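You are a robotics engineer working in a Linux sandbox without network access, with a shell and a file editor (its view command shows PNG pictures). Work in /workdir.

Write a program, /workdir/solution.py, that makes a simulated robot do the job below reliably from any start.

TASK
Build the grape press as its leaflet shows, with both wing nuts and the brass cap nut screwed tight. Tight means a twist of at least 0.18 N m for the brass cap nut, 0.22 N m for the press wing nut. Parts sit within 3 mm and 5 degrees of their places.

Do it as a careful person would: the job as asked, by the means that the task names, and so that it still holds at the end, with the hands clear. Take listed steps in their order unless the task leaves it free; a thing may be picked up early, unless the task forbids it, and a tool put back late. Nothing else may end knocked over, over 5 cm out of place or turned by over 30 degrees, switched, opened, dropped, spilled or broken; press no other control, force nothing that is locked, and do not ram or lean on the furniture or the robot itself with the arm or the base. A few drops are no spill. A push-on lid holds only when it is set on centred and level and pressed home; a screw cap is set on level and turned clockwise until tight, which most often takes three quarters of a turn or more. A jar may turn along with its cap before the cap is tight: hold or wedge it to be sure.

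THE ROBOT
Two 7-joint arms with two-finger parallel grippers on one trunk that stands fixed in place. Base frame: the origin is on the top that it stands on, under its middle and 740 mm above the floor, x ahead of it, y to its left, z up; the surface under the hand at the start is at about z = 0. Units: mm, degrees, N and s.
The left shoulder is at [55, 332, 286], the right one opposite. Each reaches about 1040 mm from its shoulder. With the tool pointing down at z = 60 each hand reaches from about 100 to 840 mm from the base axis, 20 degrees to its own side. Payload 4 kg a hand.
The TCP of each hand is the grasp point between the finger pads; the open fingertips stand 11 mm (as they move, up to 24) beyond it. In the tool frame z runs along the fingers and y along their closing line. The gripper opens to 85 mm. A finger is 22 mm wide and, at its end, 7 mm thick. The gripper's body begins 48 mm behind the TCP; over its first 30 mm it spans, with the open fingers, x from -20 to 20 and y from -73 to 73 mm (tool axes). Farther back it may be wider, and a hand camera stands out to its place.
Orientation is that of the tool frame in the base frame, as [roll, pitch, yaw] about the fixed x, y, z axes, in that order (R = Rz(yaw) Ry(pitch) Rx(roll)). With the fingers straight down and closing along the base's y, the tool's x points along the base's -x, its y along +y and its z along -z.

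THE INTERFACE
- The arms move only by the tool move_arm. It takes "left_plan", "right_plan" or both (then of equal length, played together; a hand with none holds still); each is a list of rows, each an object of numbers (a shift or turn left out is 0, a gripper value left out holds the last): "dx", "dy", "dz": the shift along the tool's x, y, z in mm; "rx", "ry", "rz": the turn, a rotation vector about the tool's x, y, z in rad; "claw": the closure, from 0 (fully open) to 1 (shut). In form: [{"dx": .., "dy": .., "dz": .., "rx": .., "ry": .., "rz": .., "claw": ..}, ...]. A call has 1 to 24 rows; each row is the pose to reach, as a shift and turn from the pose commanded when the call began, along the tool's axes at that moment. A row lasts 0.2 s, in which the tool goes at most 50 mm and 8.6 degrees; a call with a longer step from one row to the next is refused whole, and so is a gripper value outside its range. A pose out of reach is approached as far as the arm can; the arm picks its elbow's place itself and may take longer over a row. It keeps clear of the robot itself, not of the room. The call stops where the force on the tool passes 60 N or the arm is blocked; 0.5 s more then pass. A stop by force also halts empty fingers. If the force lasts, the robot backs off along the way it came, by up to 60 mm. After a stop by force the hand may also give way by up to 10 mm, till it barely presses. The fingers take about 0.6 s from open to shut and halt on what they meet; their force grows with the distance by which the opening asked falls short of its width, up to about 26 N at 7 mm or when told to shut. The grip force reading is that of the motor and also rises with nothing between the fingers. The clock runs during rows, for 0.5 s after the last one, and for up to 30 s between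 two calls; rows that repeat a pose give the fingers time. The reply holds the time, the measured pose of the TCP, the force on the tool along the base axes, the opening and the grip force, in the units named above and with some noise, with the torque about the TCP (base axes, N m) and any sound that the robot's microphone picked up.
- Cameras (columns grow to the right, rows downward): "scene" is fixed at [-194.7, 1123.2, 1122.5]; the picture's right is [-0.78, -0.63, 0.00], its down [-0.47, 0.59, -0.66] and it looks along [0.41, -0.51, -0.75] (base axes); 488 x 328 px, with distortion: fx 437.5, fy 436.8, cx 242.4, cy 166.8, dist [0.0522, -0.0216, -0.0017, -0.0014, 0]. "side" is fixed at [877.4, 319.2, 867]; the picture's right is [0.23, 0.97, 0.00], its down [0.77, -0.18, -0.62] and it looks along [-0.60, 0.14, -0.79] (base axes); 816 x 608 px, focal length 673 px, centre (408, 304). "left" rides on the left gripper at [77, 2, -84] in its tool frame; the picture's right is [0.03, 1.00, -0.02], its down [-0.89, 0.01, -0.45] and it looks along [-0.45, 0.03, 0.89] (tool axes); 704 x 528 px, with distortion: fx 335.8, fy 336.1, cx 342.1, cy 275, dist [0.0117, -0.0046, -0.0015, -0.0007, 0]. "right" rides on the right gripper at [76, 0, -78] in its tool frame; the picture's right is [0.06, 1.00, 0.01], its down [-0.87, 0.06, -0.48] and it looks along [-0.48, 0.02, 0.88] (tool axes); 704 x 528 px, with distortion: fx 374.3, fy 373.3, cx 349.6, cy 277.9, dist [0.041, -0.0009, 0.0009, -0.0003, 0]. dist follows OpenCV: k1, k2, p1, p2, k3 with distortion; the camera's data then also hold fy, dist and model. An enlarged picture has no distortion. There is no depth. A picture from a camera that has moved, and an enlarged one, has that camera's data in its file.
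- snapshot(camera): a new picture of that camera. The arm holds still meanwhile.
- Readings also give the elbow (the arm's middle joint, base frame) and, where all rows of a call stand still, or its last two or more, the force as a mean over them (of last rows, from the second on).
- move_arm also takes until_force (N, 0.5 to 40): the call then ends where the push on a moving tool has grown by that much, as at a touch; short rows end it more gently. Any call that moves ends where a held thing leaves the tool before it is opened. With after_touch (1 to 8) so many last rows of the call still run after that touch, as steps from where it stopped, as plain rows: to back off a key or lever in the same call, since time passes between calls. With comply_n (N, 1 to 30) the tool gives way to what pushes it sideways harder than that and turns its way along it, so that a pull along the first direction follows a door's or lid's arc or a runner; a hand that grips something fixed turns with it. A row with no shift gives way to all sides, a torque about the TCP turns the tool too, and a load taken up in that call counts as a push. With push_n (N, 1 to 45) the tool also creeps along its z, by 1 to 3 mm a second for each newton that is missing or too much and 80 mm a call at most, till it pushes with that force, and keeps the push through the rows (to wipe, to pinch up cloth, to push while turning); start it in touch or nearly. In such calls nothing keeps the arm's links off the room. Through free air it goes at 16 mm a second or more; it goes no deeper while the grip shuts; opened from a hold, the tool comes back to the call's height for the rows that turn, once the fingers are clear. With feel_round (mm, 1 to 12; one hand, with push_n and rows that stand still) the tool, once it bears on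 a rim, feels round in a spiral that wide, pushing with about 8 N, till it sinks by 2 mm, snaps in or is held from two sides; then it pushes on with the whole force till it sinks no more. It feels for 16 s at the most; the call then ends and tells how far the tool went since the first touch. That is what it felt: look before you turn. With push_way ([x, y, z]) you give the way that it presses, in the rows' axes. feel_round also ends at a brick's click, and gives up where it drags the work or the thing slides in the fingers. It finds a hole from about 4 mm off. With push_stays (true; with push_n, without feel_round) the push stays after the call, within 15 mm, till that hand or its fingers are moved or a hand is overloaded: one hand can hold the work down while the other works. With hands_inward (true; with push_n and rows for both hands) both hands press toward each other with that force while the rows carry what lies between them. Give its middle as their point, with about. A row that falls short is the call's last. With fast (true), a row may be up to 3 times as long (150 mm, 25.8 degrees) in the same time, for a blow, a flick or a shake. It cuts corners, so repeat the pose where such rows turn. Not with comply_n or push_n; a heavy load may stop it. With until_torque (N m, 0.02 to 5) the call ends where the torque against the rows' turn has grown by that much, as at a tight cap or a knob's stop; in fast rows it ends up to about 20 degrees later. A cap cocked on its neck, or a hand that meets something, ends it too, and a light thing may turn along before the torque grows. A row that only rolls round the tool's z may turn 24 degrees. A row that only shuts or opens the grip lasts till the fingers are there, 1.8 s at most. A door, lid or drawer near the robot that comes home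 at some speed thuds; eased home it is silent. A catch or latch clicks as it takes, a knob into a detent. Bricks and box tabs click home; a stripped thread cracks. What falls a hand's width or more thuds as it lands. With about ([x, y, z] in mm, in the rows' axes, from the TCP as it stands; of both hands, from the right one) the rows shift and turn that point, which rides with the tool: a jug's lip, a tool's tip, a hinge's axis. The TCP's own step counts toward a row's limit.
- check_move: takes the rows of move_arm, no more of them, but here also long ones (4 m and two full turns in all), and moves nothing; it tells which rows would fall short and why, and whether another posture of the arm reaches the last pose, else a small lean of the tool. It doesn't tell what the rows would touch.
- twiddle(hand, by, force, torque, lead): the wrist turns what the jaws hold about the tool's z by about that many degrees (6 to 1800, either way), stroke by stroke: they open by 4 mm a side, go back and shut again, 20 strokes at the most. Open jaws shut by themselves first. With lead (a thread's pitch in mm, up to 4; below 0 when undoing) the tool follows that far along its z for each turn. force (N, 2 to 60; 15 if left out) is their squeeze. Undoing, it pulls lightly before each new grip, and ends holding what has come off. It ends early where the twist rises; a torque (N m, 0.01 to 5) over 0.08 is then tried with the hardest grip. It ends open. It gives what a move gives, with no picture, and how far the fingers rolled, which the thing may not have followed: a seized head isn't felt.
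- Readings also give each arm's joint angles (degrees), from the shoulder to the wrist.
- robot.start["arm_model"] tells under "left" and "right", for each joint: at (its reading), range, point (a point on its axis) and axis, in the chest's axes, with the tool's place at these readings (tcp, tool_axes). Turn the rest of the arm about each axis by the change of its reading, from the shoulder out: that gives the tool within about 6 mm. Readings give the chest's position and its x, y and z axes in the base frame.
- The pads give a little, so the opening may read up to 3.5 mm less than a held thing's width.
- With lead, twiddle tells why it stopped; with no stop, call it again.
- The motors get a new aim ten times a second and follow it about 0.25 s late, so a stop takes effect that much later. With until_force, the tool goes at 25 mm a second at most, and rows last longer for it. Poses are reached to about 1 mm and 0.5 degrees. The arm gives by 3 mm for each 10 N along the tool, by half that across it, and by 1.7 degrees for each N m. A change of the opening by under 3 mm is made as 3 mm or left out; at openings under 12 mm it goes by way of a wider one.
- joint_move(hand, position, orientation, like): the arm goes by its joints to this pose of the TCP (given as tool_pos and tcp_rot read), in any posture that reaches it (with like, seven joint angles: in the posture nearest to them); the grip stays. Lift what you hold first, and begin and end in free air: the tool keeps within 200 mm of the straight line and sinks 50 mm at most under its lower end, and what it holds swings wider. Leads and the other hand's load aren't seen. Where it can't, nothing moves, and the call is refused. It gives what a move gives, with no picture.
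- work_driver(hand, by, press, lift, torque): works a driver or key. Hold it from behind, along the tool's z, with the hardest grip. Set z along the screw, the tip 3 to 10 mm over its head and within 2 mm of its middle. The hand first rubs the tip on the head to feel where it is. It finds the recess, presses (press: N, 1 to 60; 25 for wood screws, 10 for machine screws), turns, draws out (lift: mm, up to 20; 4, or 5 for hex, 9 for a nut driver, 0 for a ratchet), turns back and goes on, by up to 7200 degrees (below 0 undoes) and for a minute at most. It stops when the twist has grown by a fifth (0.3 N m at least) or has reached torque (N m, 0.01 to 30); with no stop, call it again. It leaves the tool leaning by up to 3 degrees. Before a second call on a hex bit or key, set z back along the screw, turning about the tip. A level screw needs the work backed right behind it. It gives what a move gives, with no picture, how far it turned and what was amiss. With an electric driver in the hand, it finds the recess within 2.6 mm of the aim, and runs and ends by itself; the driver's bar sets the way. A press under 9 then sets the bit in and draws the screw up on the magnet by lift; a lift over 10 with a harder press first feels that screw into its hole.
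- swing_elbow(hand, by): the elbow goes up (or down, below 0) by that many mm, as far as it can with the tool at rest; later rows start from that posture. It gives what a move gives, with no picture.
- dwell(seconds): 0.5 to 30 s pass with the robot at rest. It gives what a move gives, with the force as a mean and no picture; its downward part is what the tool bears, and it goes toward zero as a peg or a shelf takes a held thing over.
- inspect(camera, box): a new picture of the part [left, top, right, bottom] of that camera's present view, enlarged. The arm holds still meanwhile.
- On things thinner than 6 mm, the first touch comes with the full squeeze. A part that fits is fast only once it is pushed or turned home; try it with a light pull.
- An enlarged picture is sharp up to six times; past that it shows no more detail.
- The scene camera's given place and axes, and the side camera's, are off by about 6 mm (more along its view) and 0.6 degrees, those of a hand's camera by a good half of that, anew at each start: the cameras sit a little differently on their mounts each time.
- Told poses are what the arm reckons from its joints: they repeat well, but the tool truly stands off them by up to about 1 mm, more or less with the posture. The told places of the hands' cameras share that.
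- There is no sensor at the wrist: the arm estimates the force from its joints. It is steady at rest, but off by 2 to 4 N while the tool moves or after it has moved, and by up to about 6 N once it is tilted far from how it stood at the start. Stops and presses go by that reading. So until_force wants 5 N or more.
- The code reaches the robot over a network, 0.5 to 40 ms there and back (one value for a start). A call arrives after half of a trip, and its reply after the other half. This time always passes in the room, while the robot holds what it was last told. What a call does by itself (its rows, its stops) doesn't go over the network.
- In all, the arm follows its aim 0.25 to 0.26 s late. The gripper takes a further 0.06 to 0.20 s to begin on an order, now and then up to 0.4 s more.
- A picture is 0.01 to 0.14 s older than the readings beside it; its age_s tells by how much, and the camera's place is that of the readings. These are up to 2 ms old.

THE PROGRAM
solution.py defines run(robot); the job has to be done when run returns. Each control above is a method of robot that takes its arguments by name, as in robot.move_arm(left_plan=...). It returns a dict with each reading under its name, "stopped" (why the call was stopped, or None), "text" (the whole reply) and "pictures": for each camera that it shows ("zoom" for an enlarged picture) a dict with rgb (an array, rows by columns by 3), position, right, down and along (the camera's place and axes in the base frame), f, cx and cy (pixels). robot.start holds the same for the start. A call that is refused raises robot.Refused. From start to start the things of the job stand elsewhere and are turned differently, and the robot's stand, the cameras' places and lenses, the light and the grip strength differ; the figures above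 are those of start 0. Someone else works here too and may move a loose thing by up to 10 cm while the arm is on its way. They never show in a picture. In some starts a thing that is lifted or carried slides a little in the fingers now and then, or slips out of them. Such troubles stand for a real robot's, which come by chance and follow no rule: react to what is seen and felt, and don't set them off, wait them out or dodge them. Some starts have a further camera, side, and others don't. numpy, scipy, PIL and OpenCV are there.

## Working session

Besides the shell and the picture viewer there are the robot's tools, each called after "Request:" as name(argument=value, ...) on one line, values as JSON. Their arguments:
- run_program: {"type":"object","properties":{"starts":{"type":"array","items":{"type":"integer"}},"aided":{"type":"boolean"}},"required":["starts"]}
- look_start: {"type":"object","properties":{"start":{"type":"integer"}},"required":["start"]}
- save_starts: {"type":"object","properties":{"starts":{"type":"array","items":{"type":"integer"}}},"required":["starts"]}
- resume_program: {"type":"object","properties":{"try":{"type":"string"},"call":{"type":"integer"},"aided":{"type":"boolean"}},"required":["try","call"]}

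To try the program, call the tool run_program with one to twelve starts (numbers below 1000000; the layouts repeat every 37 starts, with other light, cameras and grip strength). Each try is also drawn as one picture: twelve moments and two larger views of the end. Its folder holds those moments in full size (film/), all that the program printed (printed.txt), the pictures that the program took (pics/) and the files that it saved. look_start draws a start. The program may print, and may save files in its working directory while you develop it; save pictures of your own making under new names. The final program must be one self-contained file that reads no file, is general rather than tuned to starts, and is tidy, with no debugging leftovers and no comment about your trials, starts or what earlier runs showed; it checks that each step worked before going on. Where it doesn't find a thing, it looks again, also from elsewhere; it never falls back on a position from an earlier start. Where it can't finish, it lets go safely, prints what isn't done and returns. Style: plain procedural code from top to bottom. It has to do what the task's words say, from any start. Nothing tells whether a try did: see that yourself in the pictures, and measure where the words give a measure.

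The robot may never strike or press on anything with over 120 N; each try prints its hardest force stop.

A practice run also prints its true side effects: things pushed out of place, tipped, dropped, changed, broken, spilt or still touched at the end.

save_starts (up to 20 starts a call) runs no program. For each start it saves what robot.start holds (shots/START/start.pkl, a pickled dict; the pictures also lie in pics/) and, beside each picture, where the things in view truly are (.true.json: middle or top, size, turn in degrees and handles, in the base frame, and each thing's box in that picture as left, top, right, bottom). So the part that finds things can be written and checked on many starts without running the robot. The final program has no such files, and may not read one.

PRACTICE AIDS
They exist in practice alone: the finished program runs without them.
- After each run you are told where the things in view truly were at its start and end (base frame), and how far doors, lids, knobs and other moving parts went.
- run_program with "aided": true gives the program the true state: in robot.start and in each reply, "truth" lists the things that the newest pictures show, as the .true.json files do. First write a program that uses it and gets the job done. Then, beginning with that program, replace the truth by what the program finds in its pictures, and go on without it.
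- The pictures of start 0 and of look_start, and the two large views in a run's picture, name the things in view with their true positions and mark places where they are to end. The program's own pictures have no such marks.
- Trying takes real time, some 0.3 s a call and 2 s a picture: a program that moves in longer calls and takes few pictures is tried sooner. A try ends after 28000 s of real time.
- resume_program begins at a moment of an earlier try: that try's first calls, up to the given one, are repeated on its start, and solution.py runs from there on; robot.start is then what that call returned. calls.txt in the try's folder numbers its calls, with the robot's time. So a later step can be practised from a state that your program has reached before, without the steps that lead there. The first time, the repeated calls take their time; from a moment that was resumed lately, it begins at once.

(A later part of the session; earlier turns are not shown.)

```bash
cd /workdir && ls && wc -l src/*.py && cat mk.sh
```

```text
dev
mk.sh
mont.py
pics
runs
shots
solution.py
src
start0
tmp
   79 src/a_geom.py
  107 src/b_shapes.py
  118 src/c_parts.py
  188 src/d_arms.py
  227 src/e_vision.py
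  365 src/f_survey.py
  192 src/g_plan.py
  334 src/h_run.py
 1610 total
#!/bin/sh
cd /workdir; cat src/*.py "$@" > solution.py; python3 -c "import solution" && wc -l solution.py
```

```bash
cd /workdir && cat src/a_geom.py src/b_shapes.py src/c_parts.py
```

```text
"""Builds the grape press: strainer, ten staves, hoop, crossbar, washers, wing nuts, handle, cap nut.

Things are found and measured by fitting edge models to the pictures of the hand cameras.
Poses are 4 x 4 matrices in the base frame; lengths are in mm and angles in degrees.
"""
import contextlib
import functools
import itertools
import re
from types import SimpleNamespace as Record

import cv2
import numpy as np
from numpy.linalg import inv, norm
from scipy import fft
from scipy.optimize import least_squares
from scipy.spatial import ConvexHull
from scipy.spatial.transform import Rotation


# ---------------------------------------------------------------- poses

def shift(x=0.0, y=0.0, z=0.0):
    pose = np.eye(4)
    pose[:3, 3] = x, y, z
    return pose


def turn(x=0.0, y=0.0, z=0.0):
    """The turn by a rotation vector."""
    pose = np.eye(4)
    pose[:3, :3] = cv2.Rodrigues(np.radians(np.array([x, y, z], float)))[0]
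    return pose


def apply(pose, points):
    return np.asarray(points, float) @ pose[:3, :3].T + pose[:3, 3]


def turn_of(pose):
    return Rotation.from_matrix(pose[:3, :3]).as_rotvec(degrees=True)


def yaw_of(pose):
    return np.degrees(np.arctan2(pose[1, 0], pose[0, 0]))


def lean_of(pose):
    return np.degrees(np.arccos(np.clip(pose[2, 2], -1, 1)))


def is_fallen(pose):
    return bool(lean_of(pose) > 20)


def is_near(a, b, distance, angle):
    return norm((a - b)[:3, 3]) < distance and norm(turn_of(inv(a) @ b)) < angle


def wrap(angle, period=360):
    return (angle + period / 2) % period - period / 2


def swing(a, b):
    """The smallest turn that takes direction a to direction b, as a rotation vector."""
    axis = np.cross(a, b) + (1e-9, 0, 0)
    return axis / norm(axis) * np.degrees(np.arctan2(norm(axis), np.dot(a, b)))


def nudged(pose, step):
    """The pose, shifted and turned along its own axes."""
    return pose @ shift(*step[:3]) @ turn(*step[3:6])


def level_steps(pose, sizes):
    """Six steps along a pose's own axes, which shift and turn it by these sizes along the level axes nearest to them."""
    return np.diag(np.maximum(sizes, 1e-3)) @ np.kron(np.eye(2), turn(*swing(pose[2, :3], (0, 0, 1)))[:3, :3])


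# ---------------------------------------------------------------- shapes

def block(corners, pose=np.eye(4)):
    """A convex solid: its face planes and its edges."""
    corners = apply(pose, corners)
    hull = ConvexHull(corners)
    edges = []
    for face, others in enumerate(hull.neighbors):
        for other in others[others > face]:
            if hull.equations[face, :3] @ hull.equations[other, :3] < 0.99:
                edges.append(corners[np.intersect1d(hull.simplices[face], hull.simplices[other])])
    return Record(planes=np.unique(hull.equations.round(5), axis=0), edges=edges, profile=None)


def loft(*levels, pose=np.eye(4)):
    """A convex solid through the rectangles (x0, x1, y0, y1, z)."""
    return block([(x, y, z) for x0, x1, y0, y1, z in levels for x in (x0, x1) for y in (y0, y1)], pose)


def box(x0, x1, y0, y1, z0, z1, pose=np.eye(4)):
    return loft((x0, x1, y0, y1, z0), (x0, x1, y0, y1, z1), pose=pose)


def lathe(*profile, x=0.0, y=0.0, smooth=()):
    """An upright solid of revolution through the points (radius, z); the smooth ones show no edge."""
    return Record(profile=np.array(profile, float), centre=np.array([x, y, 0.0]), smooth=smooth)


def shape(solids, spacing):
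    """Solids with points along their edges, and the edges' directions there."""
    points, ways = [], []
    for solid in solids:
        if solid.profile is None:
            for a, b in solid.edges:
                count = int(norm(b - a) / spacing + 0.5)
                points += [a + (b - a) * (i + 0.5) / count for i in range(count)]
                ways += [(b - a) / norm(b - a)] * count
            continue
        for index, (radius, z) in enumerate(solid.profile):
            if radius > 0 and index not in solid.smooth:
                for a in np.linspace(0, 2 * np.pi, max(int(2 * np.pi * radius / spacing), min(int(5 * radius), 24)), False):
                    points.append(solid.centre + (radius * np.cos(a), radius * np.sin(a), z))
                    ways.append((-np.sin(a), np.cos(a), 0))
    points = np.array(points)
    return Record(solids=solids, spacing=spacing, points=points, ways=np.array(ways),
                  footprint=ConvexHull(points[:, :2]).equations,
                  bounds=box(*np.array([points.min(0) - 1, points.max(0) + 1]).T.ravel()))


def outline(form, eye):
    """The edge points of a shape and the points on the contours of its round solids, seen from eye."""
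    points, ways = [form.points], [form.ways]
    for solid in form.solids:
        if solid.profile is None:
            continue
        x, y, z = eye - solid.centre
        for (r0, z0), (r1, z1) in zip(solid.profile, solid.profile[1:]):
            count = int(abs(z1 - z0) / form.spacing + 0.5)
            cosine = (r0 + (r1 - r0) * (z - z0) / (z1 - z0)) / (np.hypot(x, y) + 1e-9) if count else 1
            if abs(cosine) < 1:
                for a in np.arctan2(y, x) + np.arccos(cosine) * np.array([-1, 1]):
                    low, high = (solid.centre + (r * np.cos(a), r * np.sin(a), h) for r, h in ((r0, z0), (r1, z1)))
                    points.append(low + np.outer((np.arange(count) + 0.5) / count, high - low))
                    ways.append(np.tile((high - low) / norm(high - low), (count, 1)))
    return np.vstack(points), np.vstack(ways)


def hides(solid, points, eye):
    """Which of the points lie behind the solid, seen from eye."""
    ray = eye - points
    length = norm(ray, axis=1, keepdims=True)
    ray = ray / length
    with np.errstate(all="ignore"):
        if solid.profile is None:
            rate = ray @ solid.planes[:, :3].T + 1e-12
            meet = -(points @ solid.planes[:, :3].T + solid.planes[:, 3] + 0.05) / rate
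            enter = np.where(rate < 0, meet, 0).max(1)
            return enter < np.where(rate > 0, meet, length).min(1)
        x, y, z = (points - solid.centre).T[:, :, None]
        u, v, w = ray.T[:, :, None]
        (r0, z0), (dr, dz) = solid.profile[:-1].T, np.diff(solid.profile, axis=0).T
        dz = np.where(dz == 0, 1e-3, dz)
        radius, growth = r0 + dr * (z - z0) / dz, dr * w / dz
        a, b, c = u * u + v * v - growth ** 2, x * u + y * v - radius * growth, x * x + y * y - radius ** 2
        hidden = np.zeros(len(points), bool)
        for sign in (-1, 1):
            meet = (-b + sign * np.sqrt(b * b - a * c)) / a
            share = (z + meet * w - z0) / dz
            hidden |= ((meet > 0.3) & (meet < length) & (share >= 0) & (share <= 1)).any(1)
        return hidden


def hidden_by(bodies, points, eye):
    """Which of the points lie behind one of the bodies, each a shape with its pose and size."""
    hidden = np.zeros(len(points), bool)
    for form, placing in bodies:
        back = inv(placing)
        local, local_eye = apply(back, points), apply(back, eye)
        open_ = np.flatnonzero(~hidden & hides(form.bounds, local, local_eye))
        for solid in form.solids:
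            if len(open_):
                behind = hides(solid, local[open_], local_eye)
                hidden[open_[behind]] = True
                open_ = open_[~behind]
    return hidden



# ---------------------------------------------------------------- the parts, at their nominal size

POST = 102
SLOT_RADIUS = 58.1
FLOOR = 30
STUD_PITCH, SPINDLE_PITCH = 1.5, 1.0


def base_shape():
    solids = [lathe((0, 27), (87, 27), (87, 42), (84, 42), (84, FLOOR), (0, FLOOR))]
    for slot in range(10):
        at = turn(z=36 * slot)
        solids += [loft((63.5, 67.5, -20.6, 20.6, FLOOR), (63.5, 67.5, -20.6, 20.6, 47), (65.5, 67.5, -20.6, 20.6, 50), pose=at),
                   loft((49.8, 52.7, -11, 11, FLOOR), (49.8, 52.7, -11, 11, 47), (49.8, 50.7, -11, 11, 50), pose=at),
                   block([(x, side * y, z) for x, y in ((54.7, 2.56), (64.7, 5.7)) for side in (-1, 1) for z in (FLOOR, 50)],
                         at @ turn(z=18))]
    for side in (-1, 1):
        solids += [lathe((8, 42), (8, 158.8), (6.8, 160), (4.8, 160), (4.8, 193.3), (4, 195), (0, 195), x=side * POST),
                   box(side * 86, side * 115, -13.5, 13.5, 25, 42)]
    return shape(solids, 4)


def rack_shape():
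    solids = [box(-60, 60, -105, 105, 0, 9.5)]
    for row in range(-2, 3):
        solids += [box(-55, 55, side * 6, side * 12.6, 9.5, 31.5, shift(y=42 * row)) for side in (-1, 1)]
        solids += [box(x0, x1, -6, 6, 9.5, 31.5, shift(y=42 * row)) for x0, x1 in ((-55, -48.8), (-17.3, 17.3), (48.8, 55))]
    return shape(solids, 4)


def stave_solid(pose=np.eye(4)):
    return loft((-11.5, 11.5, -2.5, 2.5, 0), (-14, 14, -5, 5, 4.2), (-14, 14, -5, 5, 95.8), (-11.5, 11.5, -2.5, 2.5, 100), pose=pose)


def hoop_shape():
    return shape([lathe((69.5, 0), (68.2, 15), (53, 15), (53, 13), (65.2, 13), (68.5, 0)),
                  box(-12, 12, 58.3, 62.7, 15, 32.4), box(-12, 12, -62.7, -58.3, 15, 32.4)], 3)


def crossbar_shape():
    return shape([lathe((47, 0), (47, 4.5), (8, 14), (8, 41), (18, 41), (18, 65), (17, 66), (8, 66), (8, 78), (0, 78)),
                  box(-118, 118, -13, 13, 44, 60),
                  loft((-4.5, 4.5, -4.5, 4.5, 78), (-4.5, 4.5, -4.5, 4.5, 89.3), (-2.6, 2.6, -2.6, 2.6, 92)),
                  lathe((2.8, 92), (2.8, 100), (2, 101), (0, 101)),
                  lathe((5.85, 60.1), (0, 60.1), x=POST), lathe((5.85, 60.1), (0, 60.1), x=-POST)], 3)


def handle_shape():
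    solids = []
    for side in (-1, 1):
        solids += [box(side * 5.3, side * 44, -8.7, 8.7, 0, 14), box(-5.3, 5.3, side * 5.3, side * 8.7, 0, 14),
                   lathe((11, 0), (11, 13), (10, 13.9), (0, 13.9), x=side * 50)]
    return shape(solids, 2)


def ring(radius, height):
    return lathe((5.4, 0), (radius, 0), (radius, height), (6.2, height), (5.4, height - 0.8), (5.4, 0), smooth=(5,))


def wing_nut_shape():
    wing = (8.5, 1.8), (18, 4.6), (24, 14), (22, 22.6), (15.2, 22.6), (8.5, 10.5)
    return shape([ring(11, 11)] + [block([(side * x, y, z) for x, z in wing for y in (-1.9, 1.9)]) for side in (-1, 1)], 1.5)


RACK_SEATS = [shift(33 * side, 42 * row, 10) for row in range(-2, 3) for side in (-1, 1)]
SHAPES = {
    "base": base_shape(),
    "rack": rack_shape(),
    "full rack": shape(rack_shape().solids + [stave_solid(seat) for seat in RACK_SEATS], 4),
    "stave": shape([stave_solid()], 2),
    "strainer": shape([lathe((45, 0), (47.1, 2), (47.1, 3), (46.1, 4), (6.9, 4), (6.9, 22.9), (5.8, 24), (0, 24), smooth=(0,))], 3),
    "hoop": hoop_shape(),
    "crossbar": crossbar_shape(),
    "washer": shape([ring(12.5, 8)], 1.5),
    "wing nut": wing_nut_shape(),
    "handle": handle_shape(),
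    "cap nut": shape([lathe((0, 0.1), (3.9, 0), (13, 0), (13, 13), (10.4, 15.7), (5.9, 18.1), (1, 19), (0, 19), smooth=(4, 5))], 1.5),
}


def grip(centre, width, room, yaws=(0, 180)):
    """A place to take a part: its width there, how far below it the fingertips may go, and the tool's yaws."""
    return Record(centre=np.array(centre, float), width=width, room=room, yaws=yaws)


def kind(radius, period, cell, sure, grips=(), **facts):
    """What is known about a kind of part.

    period: the turn that leaves it unchanged        lookalike: the turn that leaves it almost unchanged
    cell: the grid to seek it on                     sure: the score of a true sighting
    lead: how far it slides to its seat              hover: how high over its seat it is looked at
    host: what shows where that seat is              reversible: whether it is the same upside down
    falls: its leans and rolls when fallen over      props: those when it is propped up on something
    rescues: further grips for when it has fallen over"""
    usual = dict(lookalike=0, lead=0, hover=85, host="base", reversible=False, falls=[], props=[], rescues=[])
    return Record(radius=radius, period=period, cell=cell, sure=sure, grips=grips, **usual | facts)


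def stave_grips(*heights):
    return [grip((0, 0, z), width, 14, yaws) for z in heights for width, yaws in ((10, (0, 180)), (28, (90, 270)))]


ANY_YAW = range(10, 360, 20)
PARTS = {
    "base": kind(115, 180, 3, 0.25, lookalike=36),
    "full rack": kind(120, 180, 2.5, 0.25),
    "crossbar": kind(118, 180, 3, 0.3, [grip((0, 0, 56), 36, 14)], lead=35),
    "hoop": kind(70, 180, 2, 0.45, [grip((0, side * 60.5, 26), 5, 9.5) for side in (-1, 1)], lead=13, lookalike=12),
    "strainer": kind(47, 0, 2, 0.45, [grip((0, 0, 15), 14, 9, ANY_YAW)], lead=20),
    "handle": kind(61, 180, 2, 0.3, [grip((0, 0, 9), 17.4, 6.5)], lead=23, host="crossbar", reversible=True),
    "wing nut": kind(24, 180, 1.2, 0.25, [grip((0, 0, 7), 22, 4.5), grip((0, 0, 15), 48, 12, (90, 270))], lead=11,
                     host="washer", falls=[(124, 0)], props=[(90, 0), (90, 20), (90, -20)]),
    "washer": kind(12.5, 0, 1.2, 0.4, [grip((0, 0, 6), 25, 4.2, ANY_YAW)], lead=19, reversible=True, falls=[(90, 0)]),
    "cap nut": kind(13, 0, 1.2, 0.4, [grip((0, 0, 8), 26, 5.5, ANY_YAW)], lead=9, host="crossbar", falls=[(90, 0), (180, 0)]),
    "stave": kind(14, 180, 1.2, 0.33, stave_grips(86), lead=21, hover=145, reversible=True, rescues=stave_grips(50, 68),
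                  falls=[(90, 0), (90, 90)], props=[(60, 0), (30, 0), (15, 0), (15, 90)]),
}
```

```bash
cd /workdir && cat src/d_arms.py src/e_vision.py
```

```text
# ---------------------------------------------------------------- the arms

SIDE = {"left": 1, "right": -1}
SHOULDER = {hand: np.array([60, 330 * side, 285.7]) for hand, side in SIDE.items()}
UPPER_ARM, FOREARM, WRIST_TO_TCP = 420.8, 314.4, 309.5
DOWN = turn(x=180)
TRAVEL_HEIGHT = 360
MAST_BEARING = -97
WRIST_SOLIDS = [box(-40, 40, -40, 40, -350, -100), box(38, 103, -20, 20, -125, -76), box(-62, -34, -25, 25, -124, -84),
                box(0, 79, -47, 47, -170, -138)]
CAMERA_CORNER = (103, 0, -76)
COLUMNS = shape([lathe(*[(57, z) for z in range(0, 750, 15)], x=60, y=330 * side) for side in SIDE.values()]
                + [lathe(*[(60, z) for z in range(0, 101, 20)])]
                + [lathe((28, z), (28, z + 15), x=10 - z / 4) for z in range(100, 700, 30)], 12)


def fingertip(width):
    """How far the fingertips stand beyond the TCP at an opening."""
    return np.sqrt(57 ** 2 - (width / 2 - 6) ** 2) - 33


@functools.cache
def fingers(width):
    """The shape of the palm and the fingers in the tool frame."""
    y, tip = width / 2, fingertip(width)
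    solids = [box(-20, 20, -45, 45, -102, -48)]
    for side in (turn(), turn(z=180)):
        solids += [box(-11, 11, y, y + 7.5, tip - 38, tip, side), box(-8, 8, y + 7, y + 14.5, tip - 40, tip - 6, side),
                   loft((-14, 14, y + 1, y + 17, tip - 38), (-14, 14, y, y + 32, tip - 47), (-20, 20, y, 74, -62),
                        (-20, 20, y, 70, -98), pose=side)]
    return shape(solids, 20)


def opening(job, hand):
    return job.reading[hand + "_grip_width"]


def tool_pose(job, hand):
    pose = shift(*job.reading[hand + "_tool_pos"])
    pose[:3, :3] = Rotation.from_euler("xyz", job.reading[hand + "_tcp_rot"], degrees=True).as_matrix()
    return pose


def posture(hand, pose):
    """The elbow's bend, the forearm's roll, the wrist's bend and the hand's roll at a tool pose."""
    x, y, z = apply(pose, (0, 0, -WRIST_TO_TCP)) - SHOULDER[hand]
    elbow = np.arccos(np.clip((x * x + y * y + z * z - UPPER_ARM ** 2 - FOREARM ** 2) / (2 * UPPER_ARM * FOREARM), -1, 1))
    slope = np.arctan2(np.hypot(x, y), z) + np.arctan2(UPPER_ARM * np.sin(elbow), FOREARM + UPPER_ARM * np.cos(elbow))
    axes = turn(y=-np.degrees(slope)) @ turn(z=-np.degrees(np.arctan2(y, x))) @ pose
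    return np.degrees([elbow, np.arctan2(axes[1, 2], axes[0, 2]), np.arccos(axes[2, 2]), np.arctan2(-axes[2, 1], axes[2, 0])])


def leeway(hand, pose, most_roll=158):
    """The angle that is left to the nearest joint limit; it is negative out of reach."""
    elbow, forearm, wrist, roll = posture(hand, pose)
    return min(elbow - 14, 142 - elbow, 100 - abs(forearm), wrist - 14, 114 - wrist, most_roll - abs(roll))


def to_polar(hand, pose, roll=None):
    """A tool pose as bearing and distance from the shoulder, height, two leans and twist."""
    x, y = pose[:2, 3] - SHOULDER[hand][:2]
    bearing = np.degrees(np.arctan2(y, x))
    axes = turn(z=-bearing) @ pose
    lean = swing((0, 0, -1), axes[:3, 2])
    roll = posture(hand, pose)[3] if roll is None else roll
    return np.array([bearing, np.hypot(x, y), pose[2, 3], *lean[:2], wrap(yaw_of(turn(*-lean) @ axes) + roll) - roll])


def from_polar(hand, polar):
    bearing, distance, height, lean_x, lean_y, twist = polar
    return shift(*SHOULDER[hand][:2]) @ turn(z=bearing) @ shift(distance, 0, height) @ turn(lean_x, lean_y) @ turn(z=twist) @ DOWN


def raised(hand, polar, height):
    """The polar pose lifted to a height: upright at the top, within reach and clear of the robot."""
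    if polar[2] > height - 5:
        return polar
    share = np.clip((height - 150) / (TRAVEL_HEIGHT - 150), 0, 1)
    x, y = from_polar(hand, polar)[:2, 3] - SHOULDER[hand][:2]
    if y * SIDE[hand] < -150:
        x += share * max(0, 175 - x)
    distance = np.hypot(x, y)
    polar = np.array([np.degrees(np.arctan2(y, x)), distance + share * max(0, 200 - distance), height,
                      *polar[3:5] * (1 - share), np.clip(polar[5], -155 - 25 * (1 - share), 155 + 25 * (1 - share))])
    while polar[1] > 400 and (np.array([-1, 0, 1, 0]) * posture(hand, from_polar(hand, polar)) > [-16, 0, 113, 0]).any():
        polar[1] -= 5
    return polar


def route(job, hand, goal):
    """The legs of the way to the goal, each a list of tool poses: up if need be, across, and down if need be."""
    start = to_polar(hand, tool_pose(job, hand), job.reading[hand + "_joint angles"][6] * SIDE[hand])
    end = to_polar(hand, goal)
    heights = np.linspace(150, TRAVEL_HEIGHT, 5)
    up, down = ([polar] + [raised(hand, polar, height) for height in heights] for polar in (start, end))
    middle = (up[-1] + down[-1]) / 2
    sweep = abs(up[-1][0] - down[-1][0])
    bulge = max(middle[1] * np.cos(np.radians(sweep / 2)), min(7 * sweep, 330)) - middle[1]
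    across = [up[-1] + (down[-1] - up[-1]) * t + np.array([0, 4 * t * (1 - t) * bulge, 0, 0, 0, 0]) for t in np.linspace(0, 1, 13)]
    for polar in across[1:-1]:
        polar[1] = min(polar[1], 200 + 17 * max(0, polar[0] * SIDE[hand] - MAST_BEARING))
    return [paced([from_polar(hand, polar) for a, b in zip(leg, leg[1:]) for polar in np.linspace(a, b, int(norm(a - b)) + 2)])
            for leg in (up, across, down[::-1]) if norm(leg[0] - leg[-1]) > 0]


def line(start, goal):
    step = inv(start) @ goal
    return [nudged(start, np.r_[step[:3, 3], turn_of(step)] * t) for t in np.linspace(0, 1, 200)]


def paced(path, stride=40):
    """A finely spaced path thinned out to one pose for each row."""
    steps = [inv(a) @ b for a, b in zip(path, path[1:])]
    done = np.cumsum([0] + [max(norm(step[:3, 3]) / stride, norm(turn_of(step)) / 6.5) + 1e-6 for step in steps])
    marks = np.linspace(0, done[-1], int(done[-1]) + 2)[1:]
    return [path[round(index)] for index in np.interp(marks, done, range(len(path)))]


def rows_from(origin, poses):
    steps = [inv(origin) @ pose for pose in poses]
    return [dict(zip(("dx", "dy", "dz", "rx", "ry", "rz"), np.r_[step[:3, 3], np.radians(turn_of(step))].round(5).tolist()))
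            for step in steps]


def send(job, hand, rows, **options):
    """Plays the rows and tells whether they ran to their end."""
    job.reading = job.robot.move_arm(**{hand + "_plan": rows}, **options)
    return not job.reading["stopped"]


def follow(job, hand, poses, **options):
    """Goes through the poses, one for each row, and tells whether nothing stopped the tool or kept it from the last."""
    if not is_near(tool_pose(job, hand), poses[0], 49, 8.5):
        poses = paced(line(tool_pose(job, hand), poses[0])) + poses[1:]
    origins = [tool_pose(job, hand), *poses]
    if not all(send(job, hand, rows_from(origins[first], poses[first:first + 24]), **options) for first in range(0, len(poses), 24)):
        return False
    return "out of reach" not in job.reading["text"] or is_near(tool_pose(job, hand), poses[-1], 2, 1.5)


def straighten(job, hand):
    """Brings the elbow back over the line from the shoulder to the wrist, once it has drifted far from there."""
    if abs(job.reading[hand + "_joint angles"][2]) < 65:
        return
    x, y, _ = apply(tool_pose(job, hand), (0, 0, -WRIST_TO_TCP)) - SHOULDER[hand]
    elbow, _, wrist, roll = posture(hand, tool_pose(job, hand)).tolist()
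    with contextlib.suppress(job.robot.Refused):
        job.reading = job.robot.joint_move(
            hand=hand, position=job.reading[hand + "_tool_pos"], orientation=job.reading[hand + "_tcp_rot"],
            like=[-SIDE[hand] * float(np.degrees(np.arctan2(y, x))), 20, 0, elbow, 0, wrist, SIDE[hand] * roll])


def travel(job, hand, goal):
    """Goes up, across and down to the goal, and tells whether the tool got there."""
    for _ in range(2):
        for leg in route(job, hand, goal):
            if tool_pose(job, hand)[2, 3] > TRAVEL_HEIGHT - 40:
                straighten(job, hand)
            if not follow(job, hand, leg):
                break
        else:
            return True
        if job.reading["stopped"]:
            break
    return False


def move(job, hand, goal, stride=40, **options):
    return follow(job, hand, paced(line(tool_pose(job, hand), goal), stride), **options)


def set_opening(job, hand, width):
    send(job, hand, [{"claw": float(np.clip(1 - width / 85, 0, 1))}])


def park(job, hand):
    rest = from_polar(hand, (72 * SIDE[hand], 350, 400, 0, 0, 0))
    if norm((tool_pose(job, hand) - rest)[:3, 3]) > 30:
        travel(job, hand, rest)


def visit(job, hand, goal):
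    """Takes one hand to the goal, with the other one out of its way."""
    park(job, "left" if hand == "right" else "right")
    job.hand = hand
    return travel(job, hand, goal)


# ---------------------------------------------------------------- pictures

def camera_pose(shot):
    pose = shift(*shot["position"])
    pose[:3, :3] = Rotation.from_matrix(np.transpose([shot["right"], shot["down"], shot["along"]])).as_matrix()
    return pose


def project(picture, points):
    local = apply(inv(picture.pose), points)
    return picture.centre + picture.focal * local[..., :2] / np.maximum(local[..., 2:], 1)


def on_plane(picture, pixel, height):
    """The point of a level plane that a pixel shows."""
    ray = picture.pose[:3, :3] @ (*(pixel - picture.centre) / picture.focal, 1)
    return picture.pose[:3, 3] + ray * (height - picture.pose[2, 3]) / ray[2]


def inside(picture, pixels, margin):
    return ((pixels > margin) & (pixels < np.array(picture.image.shape[1::-1]) - 1 - margin)).all(-1)


def plan_view(picture, image, corner, cell, counts):
    """An image of the picture's size laid onto the level plane through corner, and where it covers it."""
    lens = np.array([[picture.focal, 0, picture.centre[0]], [0, picture.focal, picture.centre[1]], [0, 0, 1]])
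    mapping = lens @ (inv(picture.pose) @ shift(*corner))[:3, [0, 1, 3]] @ np.diag([cell, cell, 1])
    flags = cv2.INTER_LINEAR | cv2.WARP_INVERSE_MAP
    covered = cv2.warpPerspective(np.ones(image.shape[:2], np.uint8), mapping, counts, flags=flags)
    return (cv2.warpPerspective(image, mapping, counts, flags=flags, borderMode=cv2.BORDER_REPLICATE),
            cv2.erode(covered, np.ones((3, 3))))


def edge_field(image):
    """For each pixel, the squared colour gradient as a complex number with twice the gradient's angle."""
    gradient = cv2.Sobel(image, -1, 1, 0, scale=1 / 8) + 1j * cv2.Sobel(image, -1, 0, 1, scale=1 / 8)
    return np.einsum("ijk,ijk->ij", gradient, gradient)


def sized(job, pose):
    return pose @ np.diag([job.size, job.size, job.size, 1])


def middle_of(job, name, pose):
    return apply(sized(job, pose), SHAPES[name].points.mean(0))


def scan(job, picture, name, guess, reach, yaws, cell, count):
    """The poses at the height of the guess, and within reach of it, where the picture has most of a part's edges."""
    form = SHAPES[name]
    rest = sized(job, shift(*-guess[:3, 3]) @ guess)
    points, ways = apply(rest, form.points), form.ways @ guess[:3, :3].T
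    eyes = [apply(turn(z=angle), (170, 0, 500)) for angle in range(10, 360, 60)]
    weights = sum(~hidden_by([(form, rest)], points, eye) for eye in eyes) * (abs(ways[:, 2]) < 0.35)
    radius = norm(points[:, :2], axis=1).max() + 2 * cell
    side = fft.next_fast_len(int(2 * (reach + radius) / cell) + 1)
    corner = guess[:3, 3] - (side // 2 * cell, side // 2 * cell, 0)
    image = cv2.GaussianBlur(picture.image, (0, 0), 0.5 * cell * picture.focal / norm((picture.pose - guess)[:3, 3]))
    levels, left = [], weights.copy()
    while len(levels) < 4 and left.sum() > 0.1 * weights.sum():
        near = abs(points[:, 2] - np.unique(points[:, 2].round())[:, None]) < 1.5 * cell
        chosen = near[np.argmax(near @ left)] & (left > 0)
        view, covered = plan_view(picture, image, corner + (0, 0, points[chosen, 2].mean()), cell, (side, side))
        field = edge_field(view)
        strength = abs(field)
        field *= covered / (strength + cv2.blur(strength, (7, 7)) + 1e-4)
        levels.append((chosen, fft.fft2(field)))
        left[chosen] = 0
    best, best_yaw = np.zeros((2, side, side), np.float32)
    for yaw in yaws:
        spin = np.exp(1j * np.radians(yaw))
        total = 0
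        for chosen, spectrum in levels:
            places = points[chosen] @ (1, 1j, 0) * spin / cell
            template = np.zeros((side, side), np.complex64)
            np.add.at(template, (places.imag.round().astype(int), places.real.round().astype(int)),
                      -weights[chosen] * (ways[chosen] @ (1, 1j, 0) * spin) ** 2)
            total = total + spectrum * fft.fft2(template).conj()
        match = fft.ifft2(total).real
        best_yaw[match > best] = yaw
        best = np.maximum(best, match)
    rows, columns = np.nonzero((best == cv2.dilate(best, np.ones((7, 7)))) & (best > 0))
    peaks = [(row, column) for row, column in zip(rows, columns) if max(abs(row - side // 2), abs(column - side // 2)) * cell <= reach]
    return [shift(*corner + (column * cell, row * cell, 0)) @ turn(z=best_yaw[row, column]) @ shift(*-guess[:3, 3]) @ guess
            for row, column in sorted(peaks, key=lambda peak: -best[peak])[:count]]


def slide_into_place(job, picture, name, poses, reach):
    """Shifts each pose, level and by up to reach, to where the picture has most of the part's edges."""
    form, eye = SHAPES[name], picture.pose[:3, 3]
    strength = picture.edges[..., 2]
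    field = picture.edges[..., :2] / (strength + cv2.blur(strength, (9, 9)) + picture.grain)[..., None]
    field = np.complex64(cv2.GaussianBlur(field, (0, 0), 1.5)[::3, ::3] @ (1, 1j))
    cells = int(reach * picture.focal / eye[2] / 3) + 1
    windows = np.lib.stride_tricks.sliding_window_view(np.pad(field, 3 * cells), (2 * cells + 1,) * 2)
    for pose in poses:
        placing, middle = sized(job, pose), middle_of(job, name, pose)
        points, ways = outline(form, apply(inv(placing), eye))
        facing = np.flatnonzero(~hidden_by([(form, placing)], apply(placing, points), eye))[::2]
        pixels, ahead = (project(picture, apply(placing, ends[facing])) for ends in (points, points + ways))
        tangents = (ahead - pixels) @ (1, -1j) + 1e-9
        columns, rows = np.clip(np.int32(pixels / 3 + 0.5) + 2 * cells, 0, np.array(windows.shape[1::-1]) - 1).T
        match = np.tensordot(np.complex64(-tangents ** 2 / abs(tangents)), windows[rows, columns], 1).real
        offset = 3 * (np.array(np.unravel_index(match.argmax(), match.shape))[::-1] - cells)
        found = on_plane(picture, project(picture, middle) + offset, middle[2])
        yield Record(pose=shift(*found - middle) @ pose, score=match.max() / np.sqrt(abs(tangents).sum()))


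def edges_across(picture, pixels, normals, reach):
    """The places and the weights of the picture's edges along each normal."""
    steps = np.arange(-reach - 1, reach + 2)
    spots = pixels[:, None] + steps[:, None] * normals[:, None]
    tangents = normals[:, None, ::-1] * (-1, 1)
    samples = sum(cv2.remap(picture.edges, np.float32(spots + along * tangents), None, cv2.INTER_LINEAR) for along in (-2, 0, 2)) / 3
    doubled = (normals @ (1, 1j))[:, None] ** 2
    across = np.maximum(samples[..., 0] * doubled.real + samples[..., 1] * doubled.imag, 0)
    before, here, after = np.sqrt([across[:, :-2], across[:, 1:-1], across[:, 2:]])
    peak = (here > before) & (here >= after)
    return (steps[1:-1] + peak * 0.5 * (before - after) / np.minimum(before - 2 * here + after, -1e-9),
            peak * (across / (samples[..., 2] + picture.grain))[:, 1:-1] ** 2)


def edges_in_view(job, picture, name, pose, screens):
    """The points and the directions of a part's edges that a picture can show, and their share of all that face it."""
    form, placing, eye = SHAPES[name], sized(job, pose), picture.pose[:3, 3]
    points, ways = outline(form, apply(inv(placing), eye))
    places = apply(placing, points)
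    facing = ~hidden_by([(form, placing)], places, eye)
    seen = facing & inside(picture, project(picture, places), 4)
    seen[seen] = ~hidden_by([picture.fingers, *screens], places[seen], eye)
    return Record(picture=picture, points=points[seen], ways=ways[seen], share=seen.sum() / max(facing.sum(), 1))


def edge_matches(job, view, pose, reach):
    """For each edge point: its normal, its length and how it moves with the pose, and the picture's edges near it."""
    pixels = project(view.picture, apply(sized(job, pose), view.points))
    tangents = (project(view.picture, apply(sized(job, pose), view.points + view.ways / 10)) - pixels) * 10
    lengths = norm(tangents, axis=1) + 1e-12
    normals = tangents[:, ::-1] * (-1, 1) / lengths[:, None]
    slopes = [((project(view.picture, apply(sized(job, nudged(pose, step)), view.points)) - pixels) * normals).sum(1) * 100
              for step in np.eye(6) / 100]
    return normals, lengths, np.transpose(slopes), *edges_across(view.picture, pixels, normals, reach)


def fit(job, pictures, name, guess, spread, slack, screens=()):
    """Fits a part's edges to the pictures': its pose, how well its edges match and what share of them is in view.

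    spread: how far the pose may be from the guess along and about level axes; slack: how far the edges may be;
    screens: the bodies that may hide it."""
    stiffness = inv(level_steps(guess, spread).T @ level_steps(guess, spread))
    pixels_per_mm = pictures[0].focal / norm((pictures[0].pose - guess)[:3, 3])
    finest = max(1.0, 0.25 * min(len(pictures), 2) * pixels_per_mm)
    pose, moved = guess, np.zeros(6)
    for stage, blur in enumerate([*np.geomspace(max(slack * pixels_per_mm, finest), finest, 6), finest]):
        if stage in (0, 4):
            views = [edges_in_view(job, picture, name, pose, screens) for picture in pictures]
            views = [view for view in views if len(view.points) >= 12]
            if not views:
                return Record(pose=guess, score=0.0, share=0.0)
        matches = [edge_matches(job, view, pose, int(3 * blur) + 1) for view in views]
        normals, lengths, slopes, offsets, weights = map(np.concatenate, zip(*matches))
        worth, step = np.minimum(lengths / pixels_per_mm, 1), np.zeros(6)
        for _ in range(5):
            pull = weights * np.exp(-0.5 * ((offsets - (slopes @ step)[:, None]) / blur) ** 2)
            trust = 0.3 * worth / (pull.sum(1) + 0.3) / blur ** 2
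            step = np.linalg.solve(slopes.T @ (slopes * (trust * pull.sum(1))[:, None]) + stiffness,
                                   slopes.T @ (trust * (pull * offsets).sum(1)) - stiffness @ moved)
        pose, moved = nudged(pose, step), moved + step
    bearings = np.array([(np.cos(a), np.sin(a)) for a in np.arange(8) * np.pi / 8])
    owners = np.repeat(np.eye(len(views)), [len(view.points) for view in views], axis=1)
    votes = owners[:, None] * worth * (0.05 + (bearings @ normals.T) ** 4)
    return Record(pose=pose, score=(votes @ pull.max(1) / votes.sum(2)).min(1).mean(),
                  share=sum(view.share for view in views) / len(pictures))


def best_of(sightings):
    return max(sightings, key=lambda sighting: sighting.score)


def fit_round(job, pictures, name, guess, spread, screens=()):
    """The best of the fits that begin all round a guess, as a single one may settle on the wrong edges."""
    steps = [side * step for step in level_steps(guess, spread) for side in (-1, 1) if norm(step) > 0.9]
    return best_of([fit(job, pictures, name, guess, spread, slack, screens) for slack in (0.8, 2)]
                   + [fit(job, pictures, name, nudged(guess, step), spread, 1, screens) for step in steps])


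def locate(job, picture, name, guess, reach, turning, spread, count=3, screens=()):
    """Sightings of a part that is shifted and turned from the guess by up to so much, the best first."""
    part = PARTS[name]
    cell = part.cell if reach > 40 else part.cell / 2
    pitch = np.degrees(2.5 * cell / part.radius)
    steps = int(min(turning, part.period / 2) / pitch + 0.5)
    poses = scan(job, picture, name, guess, reach, np.arange(-steps, steps + 1) * pitch, cell, count)
    sightings = [fit(job, [picture], name, pose, spread, cell, screens) for pose in poses or [guess]]
    sightings.sort(key=lambda sighting: -sighting.score)
    if part.lookalike and turning > part.lookalike and sightings[0].score > part.sure / 2:
        turned = [fit(job, [picture], name, sightings[0].pose @ turn(z=yaw), spread, cell, screens)
                  for yaw in range(0, part.period, part.lookalike)]
        sightings[0] = best_of(turned)
    return sightings


def take_picture(job, hand, frame):
    shot = job.robot.inspect(camera=hand, box=[int(edge) for edge in frame])["pictures"]["zoom"]
    image = cv2.GaussianBlur(np.log(np.float32(shot["rgb"]) + 20), (0, 0), 0.8)
    field = edge_field(image)
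    tool = camera_pose(shot) @ inv(job.cameras[hand].told)
    return Record(tool=tool, pose=tool @ job.cameras[hand].mount, focal=shot["f"], centre=np.array([shot["cx"], shot["cy"]]),
                  image=image, edges=np.dstack([field.real, field.imag, abs(field)]), grain=4 * np.median(abs(field)) + 2e-5,
                  frame=frame, fingers=(fingers(round(opening(job, hand))), tool))


def seen_at(job, hand, tool, points):
    """Where points show in a hand camera's whole view, as shares of its width and height."""
    camera = job.cameras[hand]
    return project(Record(pose=tool @ camera.mount, focal=camera.focal, centre=camera.centre), points) / camera.frame


def look(job, hand, point, radius):
    """An enlarged picture of what lies within a radius of a point."""
    camera, tool = job.cameras[hand], tool_pose(job, hand)
    depth = apply(inv(tool @ camera.mount), point)[2]
    half = np.clip(camera.focal * radius / max(depth, 1) / camera.frame[1], 1 / 12, 1 / 2)
    middle = np.clip(seen_at(job, hand, tool, point), half, 1 - half)
    return take_picture(job, hand, np.r_[(middle - half) * camera.frame, (middle + half) * camera.frame])
```

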